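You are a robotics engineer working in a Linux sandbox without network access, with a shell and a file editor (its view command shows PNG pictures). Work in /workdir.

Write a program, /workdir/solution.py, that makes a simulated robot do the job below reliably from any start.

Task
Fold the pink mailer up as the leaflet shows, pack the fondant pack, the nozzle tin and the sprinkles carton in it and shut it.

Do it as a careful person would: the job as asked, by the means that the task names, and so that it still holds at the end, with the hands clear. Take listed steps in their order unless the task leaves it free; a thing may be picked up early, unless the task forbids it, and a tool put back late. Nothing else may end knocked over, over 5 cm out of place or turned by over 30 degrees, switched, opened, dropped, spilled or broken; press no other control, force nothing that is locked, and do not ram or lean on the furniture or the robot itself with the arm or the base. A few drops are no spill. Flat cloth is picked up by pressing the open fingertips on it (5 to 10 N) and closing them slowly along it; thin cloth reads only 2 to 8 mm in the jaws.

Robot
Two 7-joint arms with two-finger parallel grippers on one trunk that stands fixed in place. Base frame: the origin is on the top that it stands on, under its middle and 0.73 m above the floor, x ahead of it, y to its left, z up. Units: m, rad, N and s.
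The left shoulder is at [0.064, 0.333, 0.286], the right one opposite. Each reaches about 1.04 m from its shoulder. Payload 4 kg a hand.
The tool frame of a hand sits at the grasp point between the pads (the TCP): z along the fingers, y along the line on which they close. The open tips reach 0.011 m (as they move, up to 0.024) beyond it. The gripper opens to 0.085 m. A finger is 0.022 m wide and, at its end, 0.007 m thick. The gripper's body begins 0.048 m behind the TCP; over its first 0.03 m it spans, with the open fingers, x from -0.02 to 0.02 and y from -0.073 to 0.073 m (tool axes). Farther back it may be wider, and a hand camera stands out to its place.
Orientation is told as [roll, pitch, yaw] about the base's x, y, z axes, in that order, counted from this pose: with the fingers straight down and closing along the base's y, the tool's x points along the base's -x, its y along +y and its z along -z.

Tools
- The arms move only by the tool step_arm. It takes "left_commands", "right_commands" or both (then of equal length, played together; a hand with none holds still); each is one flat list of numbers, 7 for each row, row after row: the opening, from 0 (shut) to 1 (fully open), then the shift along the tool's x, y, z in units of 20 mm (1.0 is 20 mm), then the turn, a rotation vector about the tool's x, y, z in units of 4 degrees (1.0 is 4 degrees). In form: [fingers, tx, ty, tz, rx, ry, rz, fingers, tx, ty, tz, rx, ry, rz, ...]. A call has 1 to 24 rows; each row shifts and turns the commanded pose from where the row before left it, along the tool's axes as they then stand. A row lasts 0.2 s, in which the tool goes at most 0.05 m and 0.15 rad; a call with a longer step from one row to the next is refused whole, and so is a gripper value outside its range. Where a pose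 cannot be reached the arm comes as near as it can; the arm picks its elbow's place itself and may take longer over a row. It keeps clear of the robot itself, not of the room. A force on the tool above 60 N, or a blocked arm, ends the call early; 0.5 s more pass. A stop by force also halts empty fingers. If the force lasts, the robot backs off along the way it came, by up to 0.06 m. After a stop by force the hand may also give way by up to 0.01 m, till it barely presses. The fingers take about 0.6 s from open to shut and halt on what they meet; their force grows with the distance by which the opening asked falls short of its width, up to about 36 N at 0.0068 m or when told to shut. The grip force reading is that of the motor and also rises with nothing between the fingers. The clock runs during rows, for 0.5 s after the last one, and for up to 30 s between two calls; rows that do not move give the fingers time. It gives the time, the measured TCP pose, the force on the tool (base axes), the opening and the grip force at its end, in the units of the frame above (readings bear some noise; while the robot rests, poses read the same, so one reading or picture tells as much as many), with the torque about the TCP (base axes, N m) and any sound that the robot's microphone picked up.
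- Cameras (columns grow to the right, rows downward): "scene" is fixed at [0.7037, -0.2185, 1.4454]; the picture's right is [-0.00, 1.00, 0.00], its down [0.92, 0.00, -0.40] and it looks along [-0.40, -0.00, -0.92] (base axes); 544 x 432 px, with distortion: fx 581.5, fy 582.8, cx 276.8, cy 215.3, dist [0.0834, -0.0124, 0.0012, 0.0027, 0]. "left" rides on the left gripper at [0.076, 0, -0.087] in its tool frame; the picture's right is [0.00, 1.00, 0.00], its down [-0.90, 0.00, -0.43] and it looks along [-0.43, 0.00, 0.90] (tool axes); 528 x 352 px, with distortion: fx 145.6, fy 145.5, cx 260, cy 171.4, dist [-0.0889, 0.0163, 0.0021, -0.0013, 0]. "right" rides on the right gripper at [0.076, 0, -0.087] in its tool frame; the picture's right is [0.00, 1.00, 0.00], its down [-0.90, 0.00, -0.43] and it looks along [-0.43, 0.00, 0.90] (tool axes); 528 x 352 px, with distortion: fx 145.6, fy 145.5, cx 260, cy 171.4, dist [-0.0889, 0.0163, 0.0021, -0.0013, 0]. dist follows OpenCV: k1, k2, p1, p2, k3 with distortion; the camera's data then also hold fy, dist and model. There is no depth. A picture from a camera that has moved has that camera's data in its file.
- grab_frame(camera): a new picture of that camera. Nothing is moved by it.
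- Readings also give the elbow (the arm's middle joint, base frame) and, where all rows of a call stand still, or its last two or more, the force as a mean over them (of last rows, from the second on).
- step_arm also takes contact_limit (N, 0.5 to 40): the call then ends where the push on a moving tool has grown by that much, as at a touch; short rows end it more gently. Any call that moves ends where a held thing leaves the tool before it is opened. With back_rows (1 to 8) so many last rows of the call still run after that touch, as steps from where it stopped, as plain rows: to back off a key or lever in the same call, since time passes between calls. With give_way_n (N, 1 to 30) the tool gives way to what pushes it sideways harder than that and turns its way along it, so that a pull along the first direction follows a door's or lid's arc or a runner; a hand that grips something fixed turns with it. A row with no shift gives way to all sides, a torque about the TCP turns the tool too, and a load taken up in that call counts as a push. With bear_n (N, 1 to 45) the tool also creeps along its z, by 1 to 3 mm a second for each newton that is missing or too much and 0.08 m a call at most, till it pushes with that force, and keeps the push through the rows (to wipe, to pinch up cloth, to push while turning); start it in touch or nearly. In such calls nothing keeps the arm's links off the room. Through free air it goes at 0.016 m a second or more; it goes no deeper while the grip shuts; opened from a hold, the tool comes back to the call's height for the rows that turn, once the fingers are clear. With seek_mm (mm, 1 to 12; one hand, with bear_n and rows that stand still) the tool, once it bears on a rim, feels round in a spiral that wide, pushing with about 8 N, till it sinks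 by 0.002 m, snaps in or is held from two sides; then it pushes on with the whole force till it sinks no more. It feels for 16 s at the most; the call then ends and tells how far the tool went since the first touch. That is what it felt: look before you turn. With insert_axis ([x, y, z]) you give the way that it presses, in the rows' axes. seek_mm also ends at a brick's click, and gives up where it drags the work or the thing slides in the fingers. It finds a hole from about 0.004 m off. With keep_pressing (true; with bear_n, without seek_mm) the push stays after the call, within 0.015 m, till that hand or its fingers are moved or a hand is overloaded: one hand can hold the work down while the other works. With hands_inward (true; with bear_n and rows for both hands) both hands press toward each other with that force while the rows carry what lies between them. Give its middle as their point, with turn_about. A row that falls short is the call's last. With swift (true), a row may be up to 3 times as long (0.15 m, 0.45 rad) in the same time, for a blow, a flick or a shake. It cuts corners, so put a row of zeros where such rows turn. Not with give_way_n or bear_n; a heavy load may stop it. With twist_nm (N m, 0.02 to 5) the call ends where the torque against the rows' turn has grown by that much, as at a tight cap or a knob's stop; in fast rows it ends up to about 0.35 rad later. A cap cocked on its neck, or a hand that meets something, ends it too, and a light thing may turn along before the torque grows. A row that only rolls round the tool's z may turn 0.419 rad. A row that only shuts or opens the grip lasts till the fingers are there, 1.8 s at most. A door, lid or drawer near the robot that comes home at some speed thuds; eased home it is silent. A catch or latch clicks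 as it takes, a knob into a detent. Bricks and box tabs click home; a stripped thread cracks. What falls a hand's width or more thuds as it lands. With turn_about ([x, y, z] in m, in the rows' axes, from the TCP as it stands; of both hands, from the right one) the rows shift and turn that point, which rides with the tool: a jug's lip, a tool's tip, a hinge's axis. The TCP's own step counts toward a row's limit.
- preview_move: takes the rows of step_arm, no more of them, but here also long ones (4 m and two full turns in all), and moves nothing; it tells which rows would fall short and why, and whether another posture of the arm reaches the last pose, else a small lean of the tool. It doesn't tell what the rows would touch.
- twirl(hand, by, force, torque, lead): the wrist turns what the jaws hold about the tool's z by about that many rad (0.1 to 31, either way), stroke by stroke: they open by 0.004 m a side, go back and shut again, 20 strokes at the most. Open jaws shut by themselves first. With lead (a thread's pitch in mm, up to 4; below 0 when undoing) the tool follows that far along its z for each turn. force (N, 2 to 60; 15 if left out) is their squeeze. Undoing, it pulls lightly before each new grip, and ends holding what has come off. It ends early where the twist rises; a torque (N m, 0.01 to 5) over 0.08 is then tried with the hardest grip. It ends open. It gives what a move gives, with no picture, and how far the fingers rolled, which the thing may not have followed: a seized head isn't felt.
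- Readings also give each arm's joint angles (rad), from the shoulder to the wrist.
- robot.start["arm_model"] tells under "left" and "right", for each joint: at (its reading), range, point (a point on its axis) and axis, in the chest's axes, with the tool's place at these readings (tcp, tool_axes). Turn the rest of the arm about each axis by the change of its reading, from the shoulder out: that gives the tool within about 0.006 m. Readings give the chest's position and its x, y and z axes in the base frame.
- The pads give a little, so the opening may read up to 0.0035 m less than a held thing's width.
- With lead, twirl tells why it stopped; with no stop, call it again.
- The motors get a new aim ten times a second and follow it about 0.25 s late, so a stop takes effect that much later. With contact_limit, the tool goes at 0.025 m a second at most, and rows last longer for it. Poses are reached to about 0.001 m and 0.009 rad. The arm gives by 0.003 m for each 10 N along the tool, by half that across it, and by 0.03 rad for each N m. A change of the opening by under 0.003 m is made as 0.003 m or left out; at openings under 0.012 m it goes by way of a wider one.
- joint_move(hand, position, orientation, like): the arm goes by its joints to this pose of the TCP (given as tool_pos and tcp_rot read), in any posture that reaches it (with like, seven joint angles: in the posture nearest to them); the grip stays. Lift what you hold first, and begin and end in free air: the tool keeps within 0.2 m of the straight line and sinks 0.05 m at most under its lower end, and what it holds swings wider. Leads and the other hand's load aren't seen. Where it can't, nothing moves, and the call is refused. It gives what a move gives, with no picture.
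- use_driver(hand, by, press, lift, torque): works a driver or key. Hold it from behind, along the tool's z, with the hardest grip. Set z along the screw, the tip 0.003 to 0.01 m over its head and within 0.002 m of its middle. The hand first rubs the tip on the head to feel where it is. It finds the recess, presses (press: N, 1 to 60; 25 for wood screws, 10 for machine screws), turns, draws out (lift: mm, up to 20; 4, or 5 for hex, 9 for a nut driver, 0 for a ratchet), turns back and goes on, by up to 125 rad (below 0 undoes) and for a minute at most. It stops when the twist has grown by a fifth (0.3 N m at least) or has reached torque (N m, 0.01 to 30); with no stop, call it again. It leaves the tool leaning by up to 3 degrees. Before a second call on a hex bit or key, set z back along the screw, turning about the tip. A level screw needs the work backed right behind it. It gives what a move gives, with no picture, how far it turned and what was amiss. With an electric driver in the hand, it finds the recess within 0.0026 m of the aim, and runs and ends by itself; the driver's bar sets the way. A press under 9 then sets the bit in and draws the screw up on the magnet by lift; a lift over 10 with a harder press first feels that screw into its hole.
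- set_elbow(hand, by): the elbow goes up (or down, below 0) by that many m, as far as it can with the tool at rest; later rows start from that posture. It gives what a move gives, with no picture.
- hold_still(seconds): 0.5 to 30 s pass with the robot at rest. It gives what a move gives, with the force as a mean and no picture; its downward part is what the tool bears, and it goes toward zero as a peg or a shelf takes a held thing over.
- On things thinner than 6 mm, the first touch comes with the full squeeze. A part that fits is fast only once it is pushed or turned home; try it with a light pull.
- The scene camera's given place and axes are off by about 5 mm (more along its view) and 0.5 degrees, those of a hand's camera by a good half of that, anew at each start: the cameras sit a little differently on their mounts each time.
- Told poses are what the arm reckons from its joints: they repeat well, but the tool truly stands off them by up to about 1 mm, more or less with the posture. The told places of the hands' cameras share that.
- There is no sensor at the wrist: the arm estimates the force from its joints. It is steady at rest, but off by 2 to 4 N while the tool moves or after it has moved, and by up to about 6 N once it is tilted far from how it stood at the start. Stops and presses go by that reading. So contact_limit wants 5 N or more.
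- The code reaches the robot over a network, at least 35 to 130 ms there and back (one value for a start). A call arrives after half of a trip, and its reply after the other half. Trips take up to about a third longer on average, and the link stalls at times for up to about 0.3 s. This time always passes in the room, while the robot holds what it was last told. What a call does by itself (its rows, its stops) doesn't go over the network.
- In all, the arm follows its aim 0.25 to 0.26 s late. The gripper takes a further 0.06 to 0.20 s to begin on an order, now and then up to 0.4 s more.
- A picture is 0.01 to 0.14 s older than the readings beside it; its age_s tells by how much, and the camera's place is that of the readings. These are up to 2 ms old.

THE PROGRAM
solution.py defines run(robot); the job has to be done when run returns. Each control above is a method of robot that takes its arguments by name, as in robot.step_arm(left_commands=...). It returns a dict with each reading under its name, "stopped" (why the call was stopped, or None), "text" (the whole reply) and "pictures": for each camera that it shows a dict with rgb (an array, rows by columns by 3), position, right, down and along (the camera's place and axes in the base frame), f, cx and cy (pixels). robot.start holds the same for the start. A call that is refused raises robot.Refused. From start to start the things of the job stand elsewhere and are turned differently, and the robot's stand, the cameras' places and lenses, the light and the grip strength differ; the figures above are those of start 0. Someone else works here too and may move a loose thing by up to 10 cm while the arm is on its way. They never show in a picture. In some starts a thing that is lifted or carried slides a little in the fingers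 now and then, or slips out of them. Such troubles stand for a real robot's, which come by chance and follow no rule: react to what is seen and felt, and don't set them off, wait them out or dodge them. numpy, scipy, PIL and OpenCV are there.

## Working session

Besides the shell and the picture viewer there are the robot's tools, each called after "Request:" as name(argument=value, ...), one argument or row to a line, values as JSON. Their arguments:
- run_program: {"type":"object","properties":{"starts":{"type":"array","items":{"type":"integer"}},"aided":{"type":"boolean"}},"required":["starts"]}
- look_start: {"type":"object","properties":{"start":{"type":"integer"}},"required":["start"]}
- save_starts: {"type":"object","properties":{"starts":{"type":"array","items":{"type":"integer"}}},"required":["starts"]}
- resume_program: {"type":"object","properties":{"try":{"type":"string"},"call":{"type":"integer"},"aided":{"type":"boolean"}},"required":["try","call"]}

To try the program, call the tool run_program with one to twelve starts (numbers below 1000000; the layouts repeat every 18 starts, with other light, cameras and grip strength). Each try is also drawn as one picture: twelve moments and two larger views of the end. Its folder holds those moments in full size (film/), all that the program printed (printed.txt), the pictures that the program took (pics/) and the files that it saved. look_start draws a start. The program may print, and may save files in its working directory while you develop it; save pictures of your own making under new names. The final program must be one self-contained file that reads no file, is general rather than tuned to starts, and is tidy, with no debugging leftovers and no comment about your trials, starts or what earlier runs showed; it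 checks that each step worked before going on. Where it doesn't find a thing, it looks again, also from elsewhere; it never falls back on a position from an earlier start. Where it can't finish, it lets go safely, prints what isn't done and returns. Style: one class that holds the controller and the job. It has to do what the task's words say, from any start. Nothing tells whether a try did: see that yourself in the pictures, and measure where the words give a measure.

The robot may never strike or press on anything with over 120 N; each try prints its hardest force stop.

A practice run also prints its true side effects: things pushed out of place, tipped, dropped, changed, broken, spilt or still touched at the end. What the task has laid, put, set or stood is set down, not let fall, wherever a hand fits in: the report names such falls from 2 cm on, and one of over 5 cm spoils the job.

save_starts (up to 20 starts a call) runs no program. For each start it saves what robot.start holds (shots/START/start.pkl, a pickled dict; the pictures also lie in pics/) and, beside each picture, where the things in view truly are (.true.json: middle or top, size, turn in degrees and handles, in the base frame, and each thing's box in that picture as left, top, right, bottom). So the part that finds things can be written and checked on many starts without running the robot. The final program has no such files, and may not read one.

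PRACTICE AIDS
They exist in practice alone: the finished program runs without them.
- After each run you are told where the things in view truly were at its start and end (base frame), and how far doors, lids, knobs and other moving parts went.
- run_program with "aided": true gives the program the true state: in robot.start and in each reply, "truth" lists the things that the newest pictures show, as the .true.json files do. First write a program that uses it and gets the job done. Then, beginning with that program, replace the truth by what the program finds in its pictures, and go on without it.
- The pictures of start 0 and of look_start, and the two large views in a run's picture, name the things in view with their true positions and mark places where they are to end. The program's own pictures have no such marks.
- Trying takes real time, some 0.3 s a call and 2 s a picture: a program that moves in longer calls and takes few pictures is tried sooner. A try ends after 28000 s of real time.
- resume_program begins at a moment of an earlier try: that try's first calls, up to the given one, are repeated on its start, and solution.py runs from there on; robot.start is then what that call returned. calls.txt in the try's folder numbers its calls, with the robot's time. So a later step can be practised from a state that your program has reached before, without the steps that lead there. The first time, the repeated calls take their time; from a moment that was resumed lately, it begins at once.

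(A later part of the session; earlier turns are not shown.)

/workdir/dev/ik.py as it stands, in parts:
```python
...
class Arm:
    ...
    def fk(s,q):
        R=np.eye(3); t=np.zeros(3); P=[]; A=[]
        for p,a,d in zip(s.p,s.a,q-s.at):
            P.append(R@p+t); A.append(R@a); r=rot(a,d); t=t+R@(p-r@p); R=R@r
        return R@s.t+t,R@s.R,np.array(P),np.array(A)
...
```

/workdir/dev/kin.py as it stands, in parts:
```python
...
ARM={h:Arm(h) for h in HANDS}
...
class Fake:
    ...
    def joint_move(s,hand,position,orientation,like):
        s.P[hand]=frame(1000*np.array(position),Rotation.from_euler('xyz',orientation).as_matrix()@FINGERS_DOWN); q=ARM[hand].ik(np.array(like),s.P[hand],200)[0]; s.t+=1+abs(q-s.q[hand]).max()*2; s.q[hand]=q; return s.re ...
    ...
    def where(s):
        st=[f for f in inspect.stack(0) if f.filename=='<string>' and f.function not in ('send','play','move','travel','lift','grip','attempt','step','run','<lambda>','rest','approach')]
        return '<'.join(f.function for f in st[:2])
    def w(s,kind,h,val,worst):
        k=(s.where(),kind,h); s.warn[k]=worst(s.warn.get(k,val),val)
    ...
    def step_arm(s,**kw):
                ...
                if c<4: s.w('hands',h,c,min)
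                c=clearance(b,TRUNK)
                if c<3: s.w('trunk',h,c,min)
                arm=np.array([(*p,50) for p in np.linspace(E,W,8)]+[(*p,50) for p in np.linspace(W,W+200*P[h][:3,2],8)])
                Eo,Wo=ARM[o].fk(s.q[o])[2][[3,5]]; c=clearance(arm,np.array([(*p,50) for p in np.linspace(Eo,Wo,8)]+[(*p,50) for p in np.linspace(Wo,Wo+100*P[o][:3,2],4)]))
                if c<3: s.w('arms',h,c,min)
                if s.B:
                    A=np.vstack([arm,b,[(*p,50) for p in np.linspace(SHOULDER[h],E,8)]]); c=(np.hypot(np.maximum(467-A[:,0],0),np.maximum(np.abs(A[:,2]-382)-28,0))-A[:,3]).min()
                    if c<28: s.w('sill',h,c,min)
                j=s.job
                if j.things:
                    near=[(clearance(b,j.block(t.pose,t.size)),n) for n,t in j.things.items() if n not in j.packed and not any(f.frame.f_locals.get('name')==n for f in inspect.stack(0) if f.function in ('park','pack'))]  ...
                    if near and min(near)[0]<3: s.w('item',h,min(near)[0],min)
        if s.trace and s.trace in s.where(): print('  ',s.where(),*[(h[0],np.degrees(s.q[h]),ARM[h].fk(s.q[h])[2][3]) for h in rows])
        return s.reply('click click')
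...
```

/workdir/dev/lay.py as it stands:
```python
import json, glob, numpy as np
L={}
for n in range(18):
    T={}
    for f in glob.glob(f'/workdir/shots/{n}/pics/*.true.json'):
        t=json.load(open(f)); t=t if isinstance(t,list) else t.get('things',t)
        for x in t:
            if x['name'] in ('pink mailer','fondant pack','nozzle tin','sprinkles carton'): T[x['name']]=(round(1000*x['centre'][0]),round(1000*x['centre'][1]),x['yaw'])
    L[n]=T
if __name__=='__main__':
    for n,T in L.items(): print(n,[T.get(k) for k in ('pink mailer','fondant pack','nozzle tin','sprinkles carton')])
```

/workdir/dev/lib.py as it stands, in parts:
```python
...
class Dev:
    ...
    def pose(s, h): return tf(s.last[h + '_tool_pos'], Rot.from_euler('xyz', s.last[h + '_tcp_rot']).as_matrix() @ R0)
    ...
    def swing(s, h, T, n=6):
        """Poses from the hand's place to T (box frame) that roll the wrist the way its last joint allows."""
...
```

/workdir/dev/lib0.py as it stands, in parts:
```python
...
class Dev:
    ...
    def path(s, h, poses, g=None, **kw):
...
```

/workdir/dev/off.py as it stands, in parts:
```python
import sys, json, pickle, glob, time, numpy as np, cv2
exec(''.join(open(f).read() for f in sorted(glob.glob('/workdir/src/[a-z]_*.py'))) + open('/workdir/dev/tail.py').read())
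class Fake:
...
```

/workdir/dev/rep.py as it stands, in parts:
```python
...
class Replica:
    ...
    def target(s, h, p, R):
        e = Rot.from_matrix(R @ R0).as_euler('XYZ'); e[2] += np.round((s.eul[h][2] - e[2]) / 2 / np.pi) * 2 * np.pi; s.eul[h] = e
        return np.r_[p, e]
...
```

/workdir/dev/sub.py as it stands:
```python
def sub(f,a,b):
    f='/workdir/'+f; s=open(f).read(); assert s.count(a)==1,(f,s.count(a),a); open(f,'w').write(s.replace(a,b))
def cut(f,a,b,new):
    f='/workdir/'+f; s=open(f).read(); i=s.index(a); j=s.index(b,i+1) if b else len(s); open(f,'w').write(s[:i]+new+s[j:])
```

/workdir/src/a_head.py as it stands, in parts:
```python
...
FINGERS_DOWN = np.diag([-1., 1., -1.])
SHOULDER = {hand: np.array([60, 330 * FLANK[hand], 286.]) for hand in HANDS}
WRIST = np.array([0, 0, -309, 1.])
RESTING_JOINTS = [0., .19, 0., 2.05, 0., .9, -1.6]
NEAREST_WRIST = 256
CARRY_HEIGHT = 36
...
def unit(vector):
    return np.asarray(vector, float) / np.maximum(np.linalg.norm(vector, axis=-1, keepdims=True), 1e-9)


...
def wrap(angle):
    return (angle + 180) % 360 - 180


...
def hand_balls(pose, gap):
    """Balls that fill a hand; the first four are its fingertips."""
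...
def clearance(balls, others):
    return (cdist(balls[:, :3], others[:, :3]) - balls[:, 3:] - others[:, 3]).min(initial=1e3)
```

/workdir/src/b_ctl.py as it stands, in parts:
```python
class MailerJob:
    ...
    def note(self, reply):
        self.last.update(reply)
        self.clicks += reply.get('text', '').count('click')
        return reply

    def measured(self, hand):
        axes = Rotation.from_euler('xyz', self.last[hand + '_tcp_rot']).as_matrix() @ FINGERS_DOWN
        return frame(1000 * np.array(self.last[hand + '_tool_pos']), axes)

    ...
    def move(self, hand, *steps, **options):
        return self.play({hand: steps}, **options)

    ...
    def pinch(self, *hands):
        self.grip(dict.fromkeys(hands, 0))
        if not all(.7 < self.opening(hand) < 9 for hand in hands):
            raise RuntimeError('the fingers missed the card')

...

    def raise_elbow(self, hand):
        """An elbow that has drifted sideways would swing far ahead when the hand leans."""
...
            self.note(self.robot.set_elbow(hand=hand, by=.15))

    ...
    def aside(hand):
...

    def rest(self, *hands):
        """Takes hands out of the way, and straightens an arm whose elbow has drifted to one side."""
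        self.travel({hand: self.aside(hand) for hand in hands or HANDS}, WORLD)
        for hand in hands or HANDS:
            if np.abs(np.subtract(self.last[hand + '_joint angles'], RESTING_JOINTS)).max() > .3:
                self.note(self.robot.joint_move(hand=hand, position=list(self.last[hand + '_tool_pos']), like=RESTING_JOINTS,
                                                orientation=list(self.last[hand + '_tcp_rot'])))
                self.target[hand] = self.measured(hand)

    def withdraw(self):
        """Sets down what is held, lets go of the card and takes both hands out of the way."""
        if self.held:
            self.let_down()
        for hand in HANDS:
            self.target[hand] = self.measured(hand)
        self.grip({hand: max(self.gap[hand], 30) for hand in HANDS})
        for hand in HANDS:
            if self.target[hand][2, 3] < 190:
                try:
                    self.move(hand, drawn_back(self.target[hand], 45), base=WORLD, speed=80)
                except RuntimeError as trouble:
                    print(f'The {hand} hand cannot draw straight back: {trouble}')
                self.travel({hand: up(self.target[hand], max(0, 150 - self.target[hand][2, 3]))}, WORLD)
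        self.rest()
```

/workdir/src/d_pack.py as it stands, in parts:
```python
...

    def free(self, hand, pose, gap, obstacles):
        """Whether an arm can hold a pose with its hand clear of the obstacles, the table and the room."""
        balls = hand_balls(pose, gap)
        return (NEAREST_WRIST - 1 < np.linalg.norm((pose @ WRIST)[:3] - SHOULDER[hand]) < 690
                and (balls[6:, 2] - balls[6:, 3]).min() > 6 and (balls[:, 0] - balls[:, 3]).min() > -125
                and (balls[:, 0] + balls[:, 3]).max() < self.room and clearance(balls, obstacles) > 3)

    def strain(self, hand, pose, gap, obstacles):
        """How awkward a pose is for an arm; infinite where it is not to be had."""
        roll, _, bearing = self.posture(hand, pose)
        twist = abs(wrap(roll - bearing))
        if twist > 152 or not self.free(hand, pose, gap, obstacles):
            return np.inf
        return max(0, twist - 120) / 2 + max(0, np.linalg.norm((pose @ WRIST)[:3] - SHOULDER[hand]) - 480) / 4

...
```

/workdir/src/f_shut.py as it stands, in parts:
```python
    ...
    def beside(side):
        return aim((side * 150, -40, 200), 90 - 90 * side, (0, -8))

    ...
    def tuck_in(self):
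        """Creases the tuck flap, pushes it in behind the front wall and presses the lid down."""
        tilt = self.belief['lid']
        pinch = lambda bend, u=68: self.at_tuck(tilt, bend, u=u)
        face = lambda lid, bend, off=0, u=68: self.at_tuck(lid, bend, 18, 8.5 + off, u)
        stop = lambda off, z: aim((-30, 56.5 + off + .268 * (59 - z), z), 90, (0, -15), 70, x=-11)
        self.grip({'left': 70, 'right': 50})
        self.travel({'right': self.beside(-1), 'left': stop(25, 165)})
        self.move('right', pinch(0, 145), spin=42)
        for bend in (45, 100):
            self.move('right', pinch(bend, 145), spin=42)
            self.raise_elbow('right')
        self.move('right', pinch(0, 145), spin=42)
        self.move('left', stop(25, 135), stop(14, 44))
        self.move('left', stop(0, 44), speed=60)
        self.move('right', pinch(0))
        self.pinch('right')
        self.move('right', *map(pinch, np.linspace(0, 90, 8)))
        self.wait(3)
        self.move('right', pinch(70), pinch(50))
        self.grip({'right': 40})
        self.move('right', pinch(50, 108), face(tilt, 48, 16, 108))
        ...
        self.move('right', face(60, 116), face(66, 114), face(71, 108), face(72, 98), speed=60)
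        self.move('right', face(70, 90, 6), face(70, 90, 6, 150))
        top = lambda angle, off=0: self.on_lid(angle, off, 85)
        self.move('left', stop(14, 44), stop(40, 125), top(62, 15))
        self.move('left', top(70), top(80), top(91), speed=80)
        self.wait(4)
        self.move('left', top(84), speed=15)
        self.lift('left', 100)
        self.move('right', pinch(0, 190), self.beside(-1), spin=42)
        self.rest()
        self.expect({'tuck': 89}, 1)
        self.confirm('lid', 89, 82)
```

```bash
cd /workdir/dev; cat > /tmp/e.py <<'EOF'
import sys; sys.path.insert(0,'/workdir/dev')
from sub import *
sub('src/f_shut.py',"""        self.move('right', pinch(0, 145), spin=42)
        for bend in (45, 100):
            self.move('right', pinch(bend, 145), spin=42)
            self.raise_elbow('right')
        self.move('right', pinch(0, 145), spin=42)
""","""        self.swing('right', self.box @ pinch(0, 160), TUCKING_JOINTS)
""")
sub('src/f_shut.py',"""        self.move('right', pinch(0, 190), self.beside(-1), spin=42)
""","""        self.move('right', pinch(20, 180), spin=42)
        self.swing('right', self.box @ self.beside(-1), RESTING_JOINTS)
""")
sub('src/a_head.py',"NEAREST_WRIST = 256","TUCKING_JOINTS = [-1.2, 1.22, -.23, 2.23, -.47, 1.2, -1.]\nNEAREST_WRIST = 256")
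cut('src/b_ctl.py',"                self.note(self.robot.joint_move(","    def withdraw","""                self.swing(hand, self.aside(hand), RESTING_JOINTS)

""")
sub('src/b_ctl.py',"""    def raise_elbow(""","""    def swing(self, hand, pose, joints):
        \"\"\"Goes to a pose of the base frame in the posture nearest to these joint angles.\"\"\"
        angles = Rotation.from_matrix(pose[:3, :3] @ FINGERS_DOWN).as_euler('xyz')
        self.note(self.robot.joint_move(hand=hand, position=list(pose[:3, 3] / 1000), orientation=list(angles), like=joints))
        self.target[hand] = self.measured(hand)

    def raise_elbow(""")
sub('dev/kin.py',"        if s.trace and s.trace in s.where(): print('  ',s.where(),*[(h[0],np.degrees(s.q[h]),ARM[h].fk(s.q[h])[2][3]) for h in rows])","""            if s.trace and os.environ.get('ALL') and any(s.trace==f.function for f in inspect.stack(0)): print('     ',s.where(),*[(h[0],np.degrees(s.q[h]),P[h][:3,3],ARM[h].fk(s.q[h])[2][5],ARM[h].fk(s.q[h])[2][3]) for h in rows])
        if s.trace and s.trace in s.where(): print('  ',s.where(),*[(h[0],np.degrees(s.q[h]),ARM[h].fk(s.q[h])[2][3]) for h in rows])""")
EOF
python3 /tmp/e.py;  TR=tuck_in python3 kin.py 10 | grep "'r'\|tuck_in [st]" | cut -c1-120 | tail -7; ALL=1 TR=park python3 kin.py 9 | grep "'r'" | sed 's/array//g' | awk 'NR%4==0' | cut -c1-150
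```

```text
   tuck_in ('r', array([ -39.,   82.,   10.,  138.,  -53.,   72., -134.]), array([ 382., -594.,  345.]))
   tuck_in ('r', array([ -37.,   85.,    8.,  133.,  -55.,   73., -135.]), array([ 390., -589.,  324.]))
   tuck_in ('r', array([ -44.,   78.,   13.,  124.,  -42.,   82., -136.]), array([ 351., -622.,  370.]))
   tuck_in ('r', array([-67.,  70.,  -9., 124., -27.,  73., -76.]), array([ 210., -696.,  430.]))
   tuck_in ('l', array([ 74.,   4.,  38., 128.,  -1.,  44., -17.]), array([ 75., 303., 706.])) ('r', array([  6.,   2., 
   tuck_in ('l', array([ 54.,  13.,  63., 122., -14.,  53., -73.]), array([125., 255., 695.])) ('r', array([  2.,   8., 
      tuck_in sill right 26
      pick_up<park ('r', ([  5.,  10.,  -4., 122.,   4.,  48., -92.]), ([ 364., -293.,  180.]), ([ 363., -283.,  489.]), ([ 134., -329.,  700.]))
      pick_up<park ('r', ([ 15.,  14.,  -9., 124.,  12.,  42., -93.]), ([ 363., -239.,  153.]), ([ 348., -211.,  460.]), ([ 161., -309.,  694.]))
      pick_up<park ('r', ([ 25.,  19., -12., 125.,  23.,  36., -96.]), ([ 362., -185.,  125.]), ([ 322., -149.,  430.]), ([ 187., -277.,  684.]))
      pick_up<park ('r', ([  36.,   24.,  -10.,  126.,   37.,   29., -100.]), ([ 361., -131.,   98.]), ([ 292., -103.,  398.]), ([ 202., -233.,  670.]
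      pick_up<park ('r', ([  46.,   31.,   -2.,  128.,   52.,   19., -109.]), ([ 363., -104.,   53.]), ([280., -86., 351.]), ([ 216., -176.,  645.]))
   pick_up<park ('r', ([  50.,   35.,    4.,  129.,   57.,   14., -114.]), ([ 220., -147.,  629.]))
   pick_up<park ('r', ([  43.,   30.,   -6.,  127.,   50.,   22., -106.]), ([ 217., -193.,  652.]))
      take_along<park ('r', ([  42.,   25.,    8.,  140.,   74.,    4., -102.]), ([ 357., -169.,   66.]), ([ 273., -177.,  363.]), ([ 198., -214.,  66
      take_along<park ('r', ([ 44.,  27.,  36., 144.,  83., -19., -74.]), ([ 372., -226.,   66.]), ([ 294., -260.,  363.]), ([ 206., -200.,  659.]))
      take_along<park ('r', ([ 25.,  29.,  42., 144.,  96., -32., -46.]), ([ 366., -299.,   66.]), ([ 303., -356.,  363.]), ([ 248., -249.,  654.]))
      take_along<park ('r', ([  9.,  30.,  45., 142., 111., -40., -24.]), ([ 332., -360.,   66.]), ([ 290., -434.,  363.]), ([ 272., -303.,  648.]))
   set_down<park ('r', ([  6.,  35.,  42., 143., 102., -39., -15.]), ([ 302., -311.,  630.]))
   set_down<park ('r', ([  5.,  38.,  41., 144.,  97., -40.,  -9.]), ([ 321., -315.,  616.]))
      set_down<park ('r', ([  8.,  30.,  45., 142., 111., -39., -23.]), ([ 330., -364.,   65.]), ([ 287., -438.,  363.]), ([ 272., -309.,  649.]))
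      park<make_way ('r', ([ 17.,  23.,  51., 143., 117., -37., -45.]), ([ 332., -362.,   92.]), ([ 279., -420.,  392.]), ([ 223., -289.,  672.]))
      park<make_way ('r', ([ 37.,  18.,  62., 144., 124., -30., -85.]), ([ 338., -355.,  111.]), ([ 278., -379.,  413.]), ([ 176., -254.,  683.]))
      park<make_way ('r', ([  59.,   22.,   80.,  140.,  134.,  -35., -125.]), ([ 344., -347.,  129.]), ([ 294., -345.,  435.]), ([ 154., -197.,  674.
      park<make_way ('r', ([  67.,   32.,   93.,  135.,  136.,  -49., -153.]), ([ 350., -339.,  148.]), ([ 318., -323.,  455.]), ([ 159., -125.,  640.
      park<make_way ('r', ([  67.,   42.,  101.,  129.,  135.,  -64., -175.]), ([ 356., -332.,  166.]), ([ 343., -314.,  475.]), ([183., -72., 595.]))
      park<make_way ('r', ([  53.,   73.,  126.,  124.,  125., -106., -175.]), ([ 362., -324.,  184.]), ([ 360., -317.,  494.]), ([318., -19., 404.]))
```

```bash
cd /workdir/dev; cat > /tmp/e.py <<'EOF'
import sys; sys.path.insert(0,'/workdir/dev')
from sub import *
cut('src/d_pack.py',"    def free(self","    def strain(","""    def free(self, hand, pose, gap, obstacles):
        \"\"\"Whether an arm can hold a pose, its wrist bent down, with its hand clear of obstacles, table and room.\"\"\"
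        balls, arm = hand_balls(pose, gap), (pose @ WRIST)[:3] - SHOULDER[hand]
        reach = np.linalg.norm(arm)
        if not NEAREST_WRIST - 1 < reach < 690:
            return False
        forearm = np.arcsin(arm[2] / reach) - np.arccos((FOREARM ** 2 + reach ** 2 - UPPER_ARM ** 2) / (2 * FOREARM * reach))
        bend = forearm - np.arctan2(pose[2, 2], pose[:2, 2] @ unit(arm[:2]))
        return (wrap(np.degrees(bend)) > 5 and (balls[6:, 2] - balls[6:, 3]).min() > 6 and clearance(balls, obstacles) > 3
                and (balls[:, 0] - balls[:, 3]).min() > -125 and (balls[:, 0] + balls[:, 3]).max() < self.room)

""")
sub('src/a_head.py',"RESTING_JOINTS =","UPPER_ARM, FOREARM = 420, 314\nRESTING_JOINTS =")
sub('dev/kin.py',"if c<28: s.w('sill'","if c<20: s.w('sill'")
EOF
python3 /tmp/e.py; (python3 kin.py 0 1 2 3 4 5 6 7 8 > /tmp/k1 &  python3 kin.py 9 10 11 12 13 14 15 16 17 > /tmp/k2; wait); cat /tmp/k1 /tmp/k2 | grep -v 'for pack\|fold_back_ear\|is folded'
```

```text
   pick noz at [305. 212.] left angle 0 lean 8 cost 0 for park
   pick spr at [  6. 182.] right angle 0 lean 8 cost 31 for park
0 sim 583s calls 270 pics 89 cpu 12
   pick noz at [237. 309.] left angle 180 lean 16 cost 4 for park
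   pick spr at [215. 180.] left angle 180 lean 8 cost 0 for park
1 sim 570s calls 268 pics 89 cpu 16
   pick noz at [321. 142.] left angle 0 lean 8 cost 0 for park
   pick spr at [111. 137.] left angle 180 lean -16 cost 20 for park
2 sim 549s calls 259 pics 87 cpu 11
      pick_up<park q7 left 175
      take_along<park q7 left 168
   pick noz at [275. 118.] left angle 180 lean 8 cost 0 for park
   pick spr at [ 36. 175.] right angle 180 lean 8 cost 32 for park
3 sim 588s calls 275 pics 93 cpu 15
   pick noz at [185. 181.] left angle 0 lean 24 cost 8 for park
4 sim 541s calls 253 pics 90 cpu 11
   pick spr at [ 282. -186.] right angle 0 lean 8 cost 0 for park
   pick noz at [ 107. -192.] left angle 180 lean -8 cost 35 for park
5 sim 588s calls 274 pics 93 cpu 15
      fold_front q7 right 173
      slide<place q7 right 171
      let_go<place q7 right 171
      latch<first_end sill left 20
   pick fon at [296. 324.] left angle 0 lean 16 cost 4 for park
   pick spr at [ 142. -210.] right angle 0 lean 24 cost 8 for park
   pick noz at [  14. -106.] left angle 0 lean 8 cost 26 for park
6 sim 609s calls 287 pics 94 cpu 13
      park<make_way sill right 10
   pick noz at [232. 281.] left angle 0 lean 32 cost 12 for park
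   pick spr at [  3. 222.] left angle 0 lean 48 cost 20 for park
7 sim 555s calls 263 pics 85 cpu 15
   pick noz at [157. 322.] left angle 180 lean 48 cost 20 for park
   pick spr at [ 91. 226.] left angle 180 lean 32 cost 12 for park
8 sim 570s calls 268 pics 89 cpu 12
   pick spr at [ 372. -106.] right angle 180 lean -16 cost 12 for park
   pick noz at [  9. -92.] left angle 90 lean 8 cost 55 for park
9 sim 594s calls 279 pics 97 cpu 14
      fold_front sill right 11
      fold_front q7 left 173
      latch<first_end sill left 20
   pick noz at [ 130. -185.] right angle 180 lean 24 cost 8 for park
   pick spr at [ 70. -95.] left angle 180 lean 8 cost 25 for park
10 sim 593s calls 276 pics 93 cpu 16
      park<make_way sill right 10
      latch<first_end sill left 20
   pick noz at [233. 140.] left angle 0 lean 8 cost 0 for park
   pick spr at [ 56. 107.] right angle 180 lean 8 cost 25 for park
11 sim 580s calls 269 pics 89 cpu 16
   pick noz at [267. 231.] left angle 180 lean 8 cost 0 for park
   pick spr at [112.  65.] left angle 180 lean 0 cost 8 for park
12 sim 583s calls 273 pics 93 cpu 16
   pick noz at [278. 151.] left angle 0 lean 8 cost 0 for park
   pick spr at [ 98. 193.] left angle 180 lean 32 cost 12 for park
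13 sim 573s calls 273 pics 93 cpu 16
   pick noz at [212. 267.] left angle 0 lean 32 cost 12 for park
   pick fon at [ 194. -414.] right angle 0 lean 32 cost 12 for park
   pick spr at [ -2. 147.] left angle 0 lean 32 cost 12 for park
14 sim 581s calls 275 pics 86 cpu 14
   pick spr at [231. 184.] left angle 180 lean 16 cost 4 for park
   pick noz at [128. 203.] left angle 0 lean 24 cost 8 for park
15 sim 581s calls 274 pics 93 cpu 13
   pick spr at [288. 183.] left angle 0 lean 8 cost 0 for park
   pick noz at [ 33. 204.] left angle 0 lean 32 cost 12 for park
16 sim 567s calls 268 pics 89 cpu 14
   pick noz at [250. 150.] left angle 0 lean 8 cost 0 for park
   pick spr at [ 89. 131.] left angle 0 lean 24 cost 8 for park
17 sim 570s calls 268 pics 89 cpu 13
```

```bash
cd /workdir && ls && wc -l src/*.py
```

```text
__pycache__
dev
geo.py
pics
runs
shots
solution.py
src
start0
v
  169 src/a_head.py
  175 src/b_ctl.py
  339 src/c_vis.py
  297 src/d_pack.py
  274 src/e_fold.py
   92 src/f_shut.py
   45 src/g_run.py
 1391 total
```

```bash
cd /workdir && cat src/a_head.py src/b_ctl.py
```

```text
"""Folds the pink mailer, packs three things in it and shuts it.

Lengths are in mm and angles in degrees. The mailer's frame has its origin on the table under the middle of
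the floor panel, u along the length and v toward the lid; `side` is +1 or -1 for the two ends of u.
"""
import itertools
import re
from types import SimpleNamespace

import cv2
import numpy as np
from scipy.optimize import least_squares
from scipy.spatial import cKDTree
from scipy.spatial.distance import cdist
from scipy.spatial.transform import Rotation

HANDS = ('left', 'right')
CAMERAS = (*HANDS, 'scene')
SIDES = (1, -1)
SITE = ('x', 'y', 'yaw')
FLANK = {'left': 1, 'right': -1}
X, Y, Z = np.eye(3)
WORLD = np.eye(4)
FINGERS_DOWN = np.diag([-1., 1., -1.])
SHOULDER = {hand: np.array([60, 330 * FLANK[hand], 286.]) for hand in HANDS}
WRIST = np.array([0, 0, -309, 1.])
UPPER_ARM, FOREARM = 420, 314
RESTING_JOINTS = [0., .19, 0., 2.05, 0., .9, -1.6]
TUCKING_JOINTS = [-1.2, 1.22, -.23, 2.23, -.47, 1.2, -1.]
NEAREST_WRIST = 256
CARRY_HEIGHT = 36

# The arms' columns and the post between them, as balls: x, y, z, radius.
TRUNK = np.array([(60, y, z, 50) for y in (-330, 330) for z in range(10, 300, 25)]
                 + [(0, 0, z, 53) for z in (10, 40)] + [(x, 0, 95, 30) for x in range(-100, 51, 25)]
                 + [(45 - z / 4, 0, z, 32) for z in range(120, 620, 25)], float)

# The things in the order of packing: their size, the share of their top that is printed pale, their place along u.
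ITEMS = {'fondant pack': ((75, 42, 24), .58, -38), 'nozzle tin': ((70, 40, 22), 0, 38),
         'sprinkles carton': ((72, 38, 25), .35, 0)}

# Panels of the flat blank: parent, a point on the hinge, the hinge's axis, outline.
PANELS = {
    'floor': (None, (0, 0), X, [(-103, -56.5), (103, -56.5), (103, 56.5), (-103, 56.5)]),
    'front': ('floor', (0, -56.5), -X, [(-100, -114), (100, -114), (100, -56.5), (-100, -56.5)]),
    'back': ('floor', (0, 56.5), X, [(-100, 56.5), (100, 56.5), (100, 114.3), (-100, 114.3)]),
    'lid': ('back', (0, 114.3), X, [(-92, 114.3), (92, 114.3), (92, 224), (-92, 224)]),
    'tuck': ('lid', (0, 224), X, [(-87.5, 224), (87.5, 224), (87.5, 258), (75, 275), (-75, 275), (-87.5, 258)]),
}
for k in SIDES:
    for panel, parent, outline in (
            ('front ear', 'front', [(100, -59.5), (151.5, -60), (151.5, -96), (126, -110), (100, -113)]),
            ('back ear', 'back', [(100, 59.5), (151.5, 60), (151.5, 96), (126, 110), (100, 113)]),
            ('outer', 'floor', [(103, -57), (161.3, -57), (161.3, 57), (103, 57)]),
            ('rim', ('outer', k), [(161.3, -54), (168.2, -54), (168.2, 54), (161.3, 54)]),
            ('inner', ('rim', k), [(168.2, -53.5), (224.3, -50.3), (224.3, 50.3), (168.2, 53.5)]),
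            ('wing', 'lid', [(92, 116), (105, 119), (118, 131), (131, 146), (140.5, 165), (140.5, 199), (92, 218)])):
        PANELS[panel, k] = (parent, (k * outline[0][0], 0), -k * Y, [(k * u, v) for u, v in outline])
FLOOR_CORNERS = [(*corner, 0) for corner in PANELS['floor'][3]]

# Where the mailer lies for each stage (x, y, yaw). Its lid points toward the robot and rises beside the post,
# and the leaning wrists stay within 0.42 m of the trunk.
PLACES = {'flat': (300, 0, 90), 'raising': (315, -58, 120), 'raised': (235, -70, 90), 'first end': (200, -78, 90),
          'second end': (235, 112, 70), 'packing': (245, 0, 90), 'shutting': (160, -90, 90)}


def unit(vector):
    return np.asarray(vector, float) / np.maximum(np.linalg.norm(vector, axis=-1, keepdims=True), 1e-9)


def sin(angle):
    return np.sin(np.radians(angle))


def cos(angle):
    return np.cos(np.radians(angle))


def heading(vector):
    return np.degrees(np.arctan2(vector[1], vector[0]))


def wrap(angle):
    return (angle + 180) % 360 - 180


def square(size):
    return np.ones((size, size), np.uint8)


def frame(origin=(0, 0, 0), axes=np.eye(3)):
    pose = np.eye(4)
    pose[:3, :3], pose[:3, 3] = axes, origin
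    return pose


def turn(axis, angle, about=(0, 0, 0)):
    axes = cv2.Rodrigues(np.radians(angle) * np.asarray(axis, float))[0]
    return frame(about - axes @ about, axes)


def on_table(x, y, yaw):
    return frame((x, y, 0)) @ turn(Z, yaw)


def carry(pose, points):
    return np.asarray(points, float) @ pose[:3, :3].T + pose[:3, 3]


def up(pose, height):
    return frame((0, 0, height)) @ pose


def drawn_back(pose, distance):
    return pose @ frame((0, 0, -distance))


def tip_reach(gap):
    return np.sqrt(57 ** 2 - (gap / 2 - 5.7) ** 2) - 33


def aim(point, camera, lean=(0, 0), gap=0., x=0., y=0.):
    """The tool pose that puts the fingertips, taken at (x, y) of the tool's axes, on a point.

    The hand's camera stands toward the heading `camera`, and the wrist leans toward +u and +v by `lean`.
    """
    along = -unit([*np.tan(np.radians(lean)), 1])
    across = unit(np.cross(along, [cos(camera), sin(camera), 0]))
    axes = np.column_stack([np.cross(across, along), across, along])
    return frame(point - axes @ [x, y, tip_reach(gap)], axes)


def glide(start, goal, count):
    """Places (x, y, yaw) from one to another; a half turn goes clockwise."""
    swing = wrap(goal[2] - start[2] + 60) - 60
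    return np.linspace(start, (*goal[:2], start[2] + swing), count + 1)[1:]


def flap_path(length, radius, top, squeeze=10):
    """Where a finger's edge goes, as (distance out from the hinge, height), to lift a flat flap and to fold it over.

    The finger aims inside the flap's edge by `squeeze`, so that the flap rises with it by friction.
    """
    lift = [((length - squeeze) * cos(a), length * sin(a) - a / 10) for a in (0, 4, 8, 14, 20, 26, 32, 38, 44)]
    over = [(radius * cos(a) + 1.5 * sin(a), 1.5 + radius * sin(a) - 1.5 * cos(a)) for a in np.linspace(80, top, 7)]
    return lift, [(.45 * length, .75 * length)] + over


def lid_frame(tilt):
    """The lid's frame on the standing back wall: the origin on its hinge and z along it."""
    return frame((0, np.interp(tilt, (-3, 30), (59.5, 55.2)), 59.3)) @ turn(X, tilt)


def hand_balls(pose, gap):
    """Balls that fill a hand; the first four are its fingertips."""
    y, z = gap / 2, tip_reach(gap)
    half = [(5, y + 3, z - 5, 6), (-5, y + 3, z - 5, 6), (0, y + 4, z - 22, 11), (0, y + 13, z - 46, 16),
            (0, y / 2 + 30, -58, 18), (0, y / 2 + 6, -48, 18), (0, 36, -82, 26), (60, 22, -155, 30)]
    balls = np.array([(x, side * y, z, radius) for x, y, z, radius in half for side in SIDES]
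                     + [(0, 0, -72, 26), (79, 0, -100, 25), (-40, 0, -102, 23), (0, 0, -309, 52)]
                     + [(0, 0, z, 43) for z in range(-120, -280, -38)], float)
    balls[:, :3] = carry(pose, balls[:, :3])
    return balls


def clearance(balls, others):
    return (cdist(balls[:, :3], others[:, :3]) - balls[:, 3:] - others[:, 3]).min(initial=1e3)


class MailerJob:
    """Steers the two arms, finds the things in the pictures and does the job."""

    def __init__(self, robot):
        self.robot, self.last, self.clicks = robot, {}, 0
        self.note(robot.start)
        self.target = {hand: self.measured(hand) for hand in HANDS}
        self.gap = {hand: min(85, self.opening(hand)) for hand in HANDS}
        self.edge_points, self.face_points = self.trace_blank()
        self.white = {camera: np.zeros(2) for camera in CAMERAS}
        self.belief = dict.fromkeys(['x', 'y', 'yaw', *PANELS, *itertools.product(CAMERAS, (*range(6), 'blur'))], 0.)
        self.expected = {}
        self.things, self.slipped, self.packed, self.held = {}, set(), [], None
        self.overview, self.room = [], 450

    # ---- Readings ----

    def note(self, reply):
        self.last.update(reply)
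        self.clicks += reply.get('text', '').count('click')
        return reply

    def measured(self, hand):
        axes = Rotation.from_euler('xyz', self.last[hand + '_tcp_rot']).as_matrix() @ FINGERS_DOWN
        return frame(1000 * np.array(self.last[hand + '_tool_pos']), axes)

    def opening(self, hand):
        return 1000 * self.last[hand + '_opening']

    def push(self, hand):
        """The force with which a hand presses down."""
        return self.last[hand + '_ft_force'][2]

    # ---- Moves ----

    @staticmethod
    def rows(start, marks):
        numbers = []
        for pose, gap in marks:
            step, start = np.linalg.inv(start) @ pose, pose
            numbers += [gap / 85, *step[:3, 3] / 20, *Rotation.from_matrix(step[:3, :3]).as_rotvec(degrees=True) / 4]
        return [float(number) for number in numbers]

    def send(self, marks, **options):
        """Runs each hand's rows, given as (pose, gap). Returns whether they ran to the end without a touch."""
        while all(marks.values()):
            reply = self.note(self.robot.step_arm(**options, **{
                hand + '_commands': self.rows(self.target[hand], rows[:24]) for hand, rows in marks.items()}))
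            stop = reply['stopped'] or ('a pose is out of reach' if 'out of reach' in reply['text'] else '')
            row = re.search(r'row (\d+)', stop)
            done = int(row[1]) if row else 24
            for hand, rows in marks.items():
                self.target[hand], self.gap[hand] = rows[:done][-1]
                if stop:
                    self.target[hand] = self.measured(hand)
            if 'held thing' in stop and not self.held:
                self.play({hand: [rows[:done][-1]] for hand, rows in marks.items()}, base=WORLD)
            elif stop and 'contact_limit' in options and 'held thing' not in stop:
                return False
            elif stop:
                raise RuntimeError(stop)
            marks = {hand: rows[done:] for hand, rows in marks.items()}
        return True

    def play(self, ways, speed=200, spin=37, base=None, **options):
        """Moves hands in step through poses of the mailer's frame, each given alone or as (pose, gap)."""
        base = self.box if base is None else base
        marks = {hand: [(self.target[hand], self.gap[hand])] for hand in ways}
        for steps in itertools.zip_longest(*ways.values()):
            legs = {}
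            for hand, step in zip(ways, steps):
                start, gap = marks[hand][-1]
                pose, gap = step if isinstance(step, tuple) else (step, gap)
                end = start if pose is None else base @ pose
                rotation = Rotation.from_matrix(start[:3, :3].T @ end[:3, :3]).as_rotvec(degrees=True)
                legs[hand] = (start, end[:3, 3] - start[:3, 3], rotation, gap)
            seconds = max(max(np.linalg.norm(shift) / speed, np.linalg.norm(rotation) / spin)
                          for _, shift, rotation, _ in legs.values())
            count = int(seconds / .2 - 1e-6) + 1
            for hand, (start, shift, rotation, gap) in legs.items():
                marks[hand] += [(frame(shift * share) @ start @ turn(rotation, share), gap)
                                for share in np.arange(1, count + 1) / count]
        return self.send({hand: rows[1:] for hand, rows in marks.items()}, **options)

    def move(self, hand, *steps, **options):
        return self.play({hand: steps}, **options)

    def grip(self, gaps):
        changes = {hand: [(self.target[hand], gap)] for hand, gap in gaps.items() if gap != self.gap[hand]}
        if changes:
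            self.send(changes)

    def pinch(self, *hands):
        self.grip(dict.fromkeys(hands, 0))
        if not all(.7 < self.opening(hand) < 9 for hand in hands):
            raise RuntimeError('the fingers missed the card')

    def wait(self, seconds):
        self.note(self.robot.hold_still(seconds=seconds))

    def swing(self, hand, pose, joints):
        """Goes to a pose of the base frame in the posture nearest to these joint angles."""
        angles = Rotation.from_matrix(pose[:3, :3] @ FINGERS_DOWN).as_euler('xyz')
        self.note(self.robot.joint_move(hand=hand, position=list(pose[:3, 3] / 1000), orientation=list(angles), like=joints))
        self.target[hand] = self.measured(hand)

    def raise_elbow(self, hand):
        """An elbow that has drifted sideways would swing far ahead when the hand leans."""
        if abs(self.last[hand + '_joint angles'][2]) > .2:
            self.note(self.robot.set_elbow(hand=hand, by=.15))

    @staticmethod
    def posture(hand, pose):
        """A pose's roll about the vertical, its lean in the rolled axes and the bearing of its wrist."""
        axis = np.cross(-Z, pose[:3, 2])
        lean = unit(axis) * np.degrees(np.arctan2(np.linalg.norm(axis), -pose[2, 2]))
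        roll = heading((turn(lean, -1) @ pose)[:, 0])
        return roll, carry(turn(Z, -roll), lean), heading((pose @ WRIST)[:3] - SHOULDER[hand])

    def route(self, hand, goal, start=None, count=8):
        """Poses on to a goal that roll the way the last joint allows and keep the wrist off the shoulder."""
        now = start is None
        start = self.target[hand] if now else start
        (roll, lean, bearing), (end_roll, end_lean, end_bearing) = self.posture(hand, start), self.posture(hand, goal)
        twist = wrap(roll - bearing)
        if now:
            joint = -FLANK[hand] * np.degrees(self.last[hand + '_joint angles'][6])
            twist = joint + wrap(twist - joint)
        rolled = wrap(end_roll - end_bearing) - twist + wrap(end_bearing - bearing)
        poses = []
        for share in np.arange(1, count) / count:
            pose = (frame((1 - share) * start[:3, 3] + share * goal[:3, 3]) @ turn(Z, roll + share * rolled)
                    @ turn((1 - share) * lean + share * end_lean, 1) @ turn(X, 180))
            arm = (pose @ WRIST)[:3] - SHOULDER[hand]
            lack = np.sqrt(max(0, NEAREST_WRIST ** 2 - arm[2] ** 2)) - np.hypot(*arm[:2])
            poses.append(frame(max(0, lack) * unit(arm * (1, 1, 0))) @ pose)
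        return poses + [goal]

    def travel(self, goals, base=None):
        base = self.box if base is None else base
        goals = {hand: base @ goal for hand, goal in goals.items()}
        far = {hand: goal for hand, goal in goals.items() if np.abs(goal - self.target[hand]).max() > 1e-3}
        if far:
            self.play({hand: self.route(hand, goal) for hand, goal in far.items()}, 240, 42, WORLD)

    def lift(self, hand, height):
        self.move(hand, up(self.target[hand], height), base=WORLD)

    @staticmethod
    def aside(hand):
        return aim((365, 320 * FLANK[hand], 170), 90 * FLANK[hand])

    def rest(self, *hands):
        """Takes hands out of the way, and straightens an arm whose elbow has drifted to one side."""
        self.travel({hand: self.aside(hand) for hand in hands or HANDS}, WORLD)
        for hand in hands or HANDS:
            if np.abs(np.subtract(self.last[hand + '_joint angles'], RESTING_JOINTS)).max() > .3:
                self.swing(hand, self.aside(hand), RESTING_JOINTS)

    def withdraw(self):
        """Sets down what is held, lets go of the card and takes both hands out of the way."""
        if self.held:
            self.let_down()
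        for hand in HANDS:
            self.target[hand] = self.measured(hand)
        self.grip({hand: max(self.gap[hand], 30) for hand in HANDS})
        for hand in HANDS:
            if self.target[hand][2, 3] < 190:
                try:
                    self.move(hand, drawn_back(self.target[hand], 45), base=WORLD, speed=80)
                except RuntimeError as trouble:
                    print(f'The {hand} hand cannot draw straight back: {trouble}')
                self.travel({hand: up(self.target[hand], max(0, 150 - self.target[hand][2, 3]))}, WORLD)
        self.rest()
```

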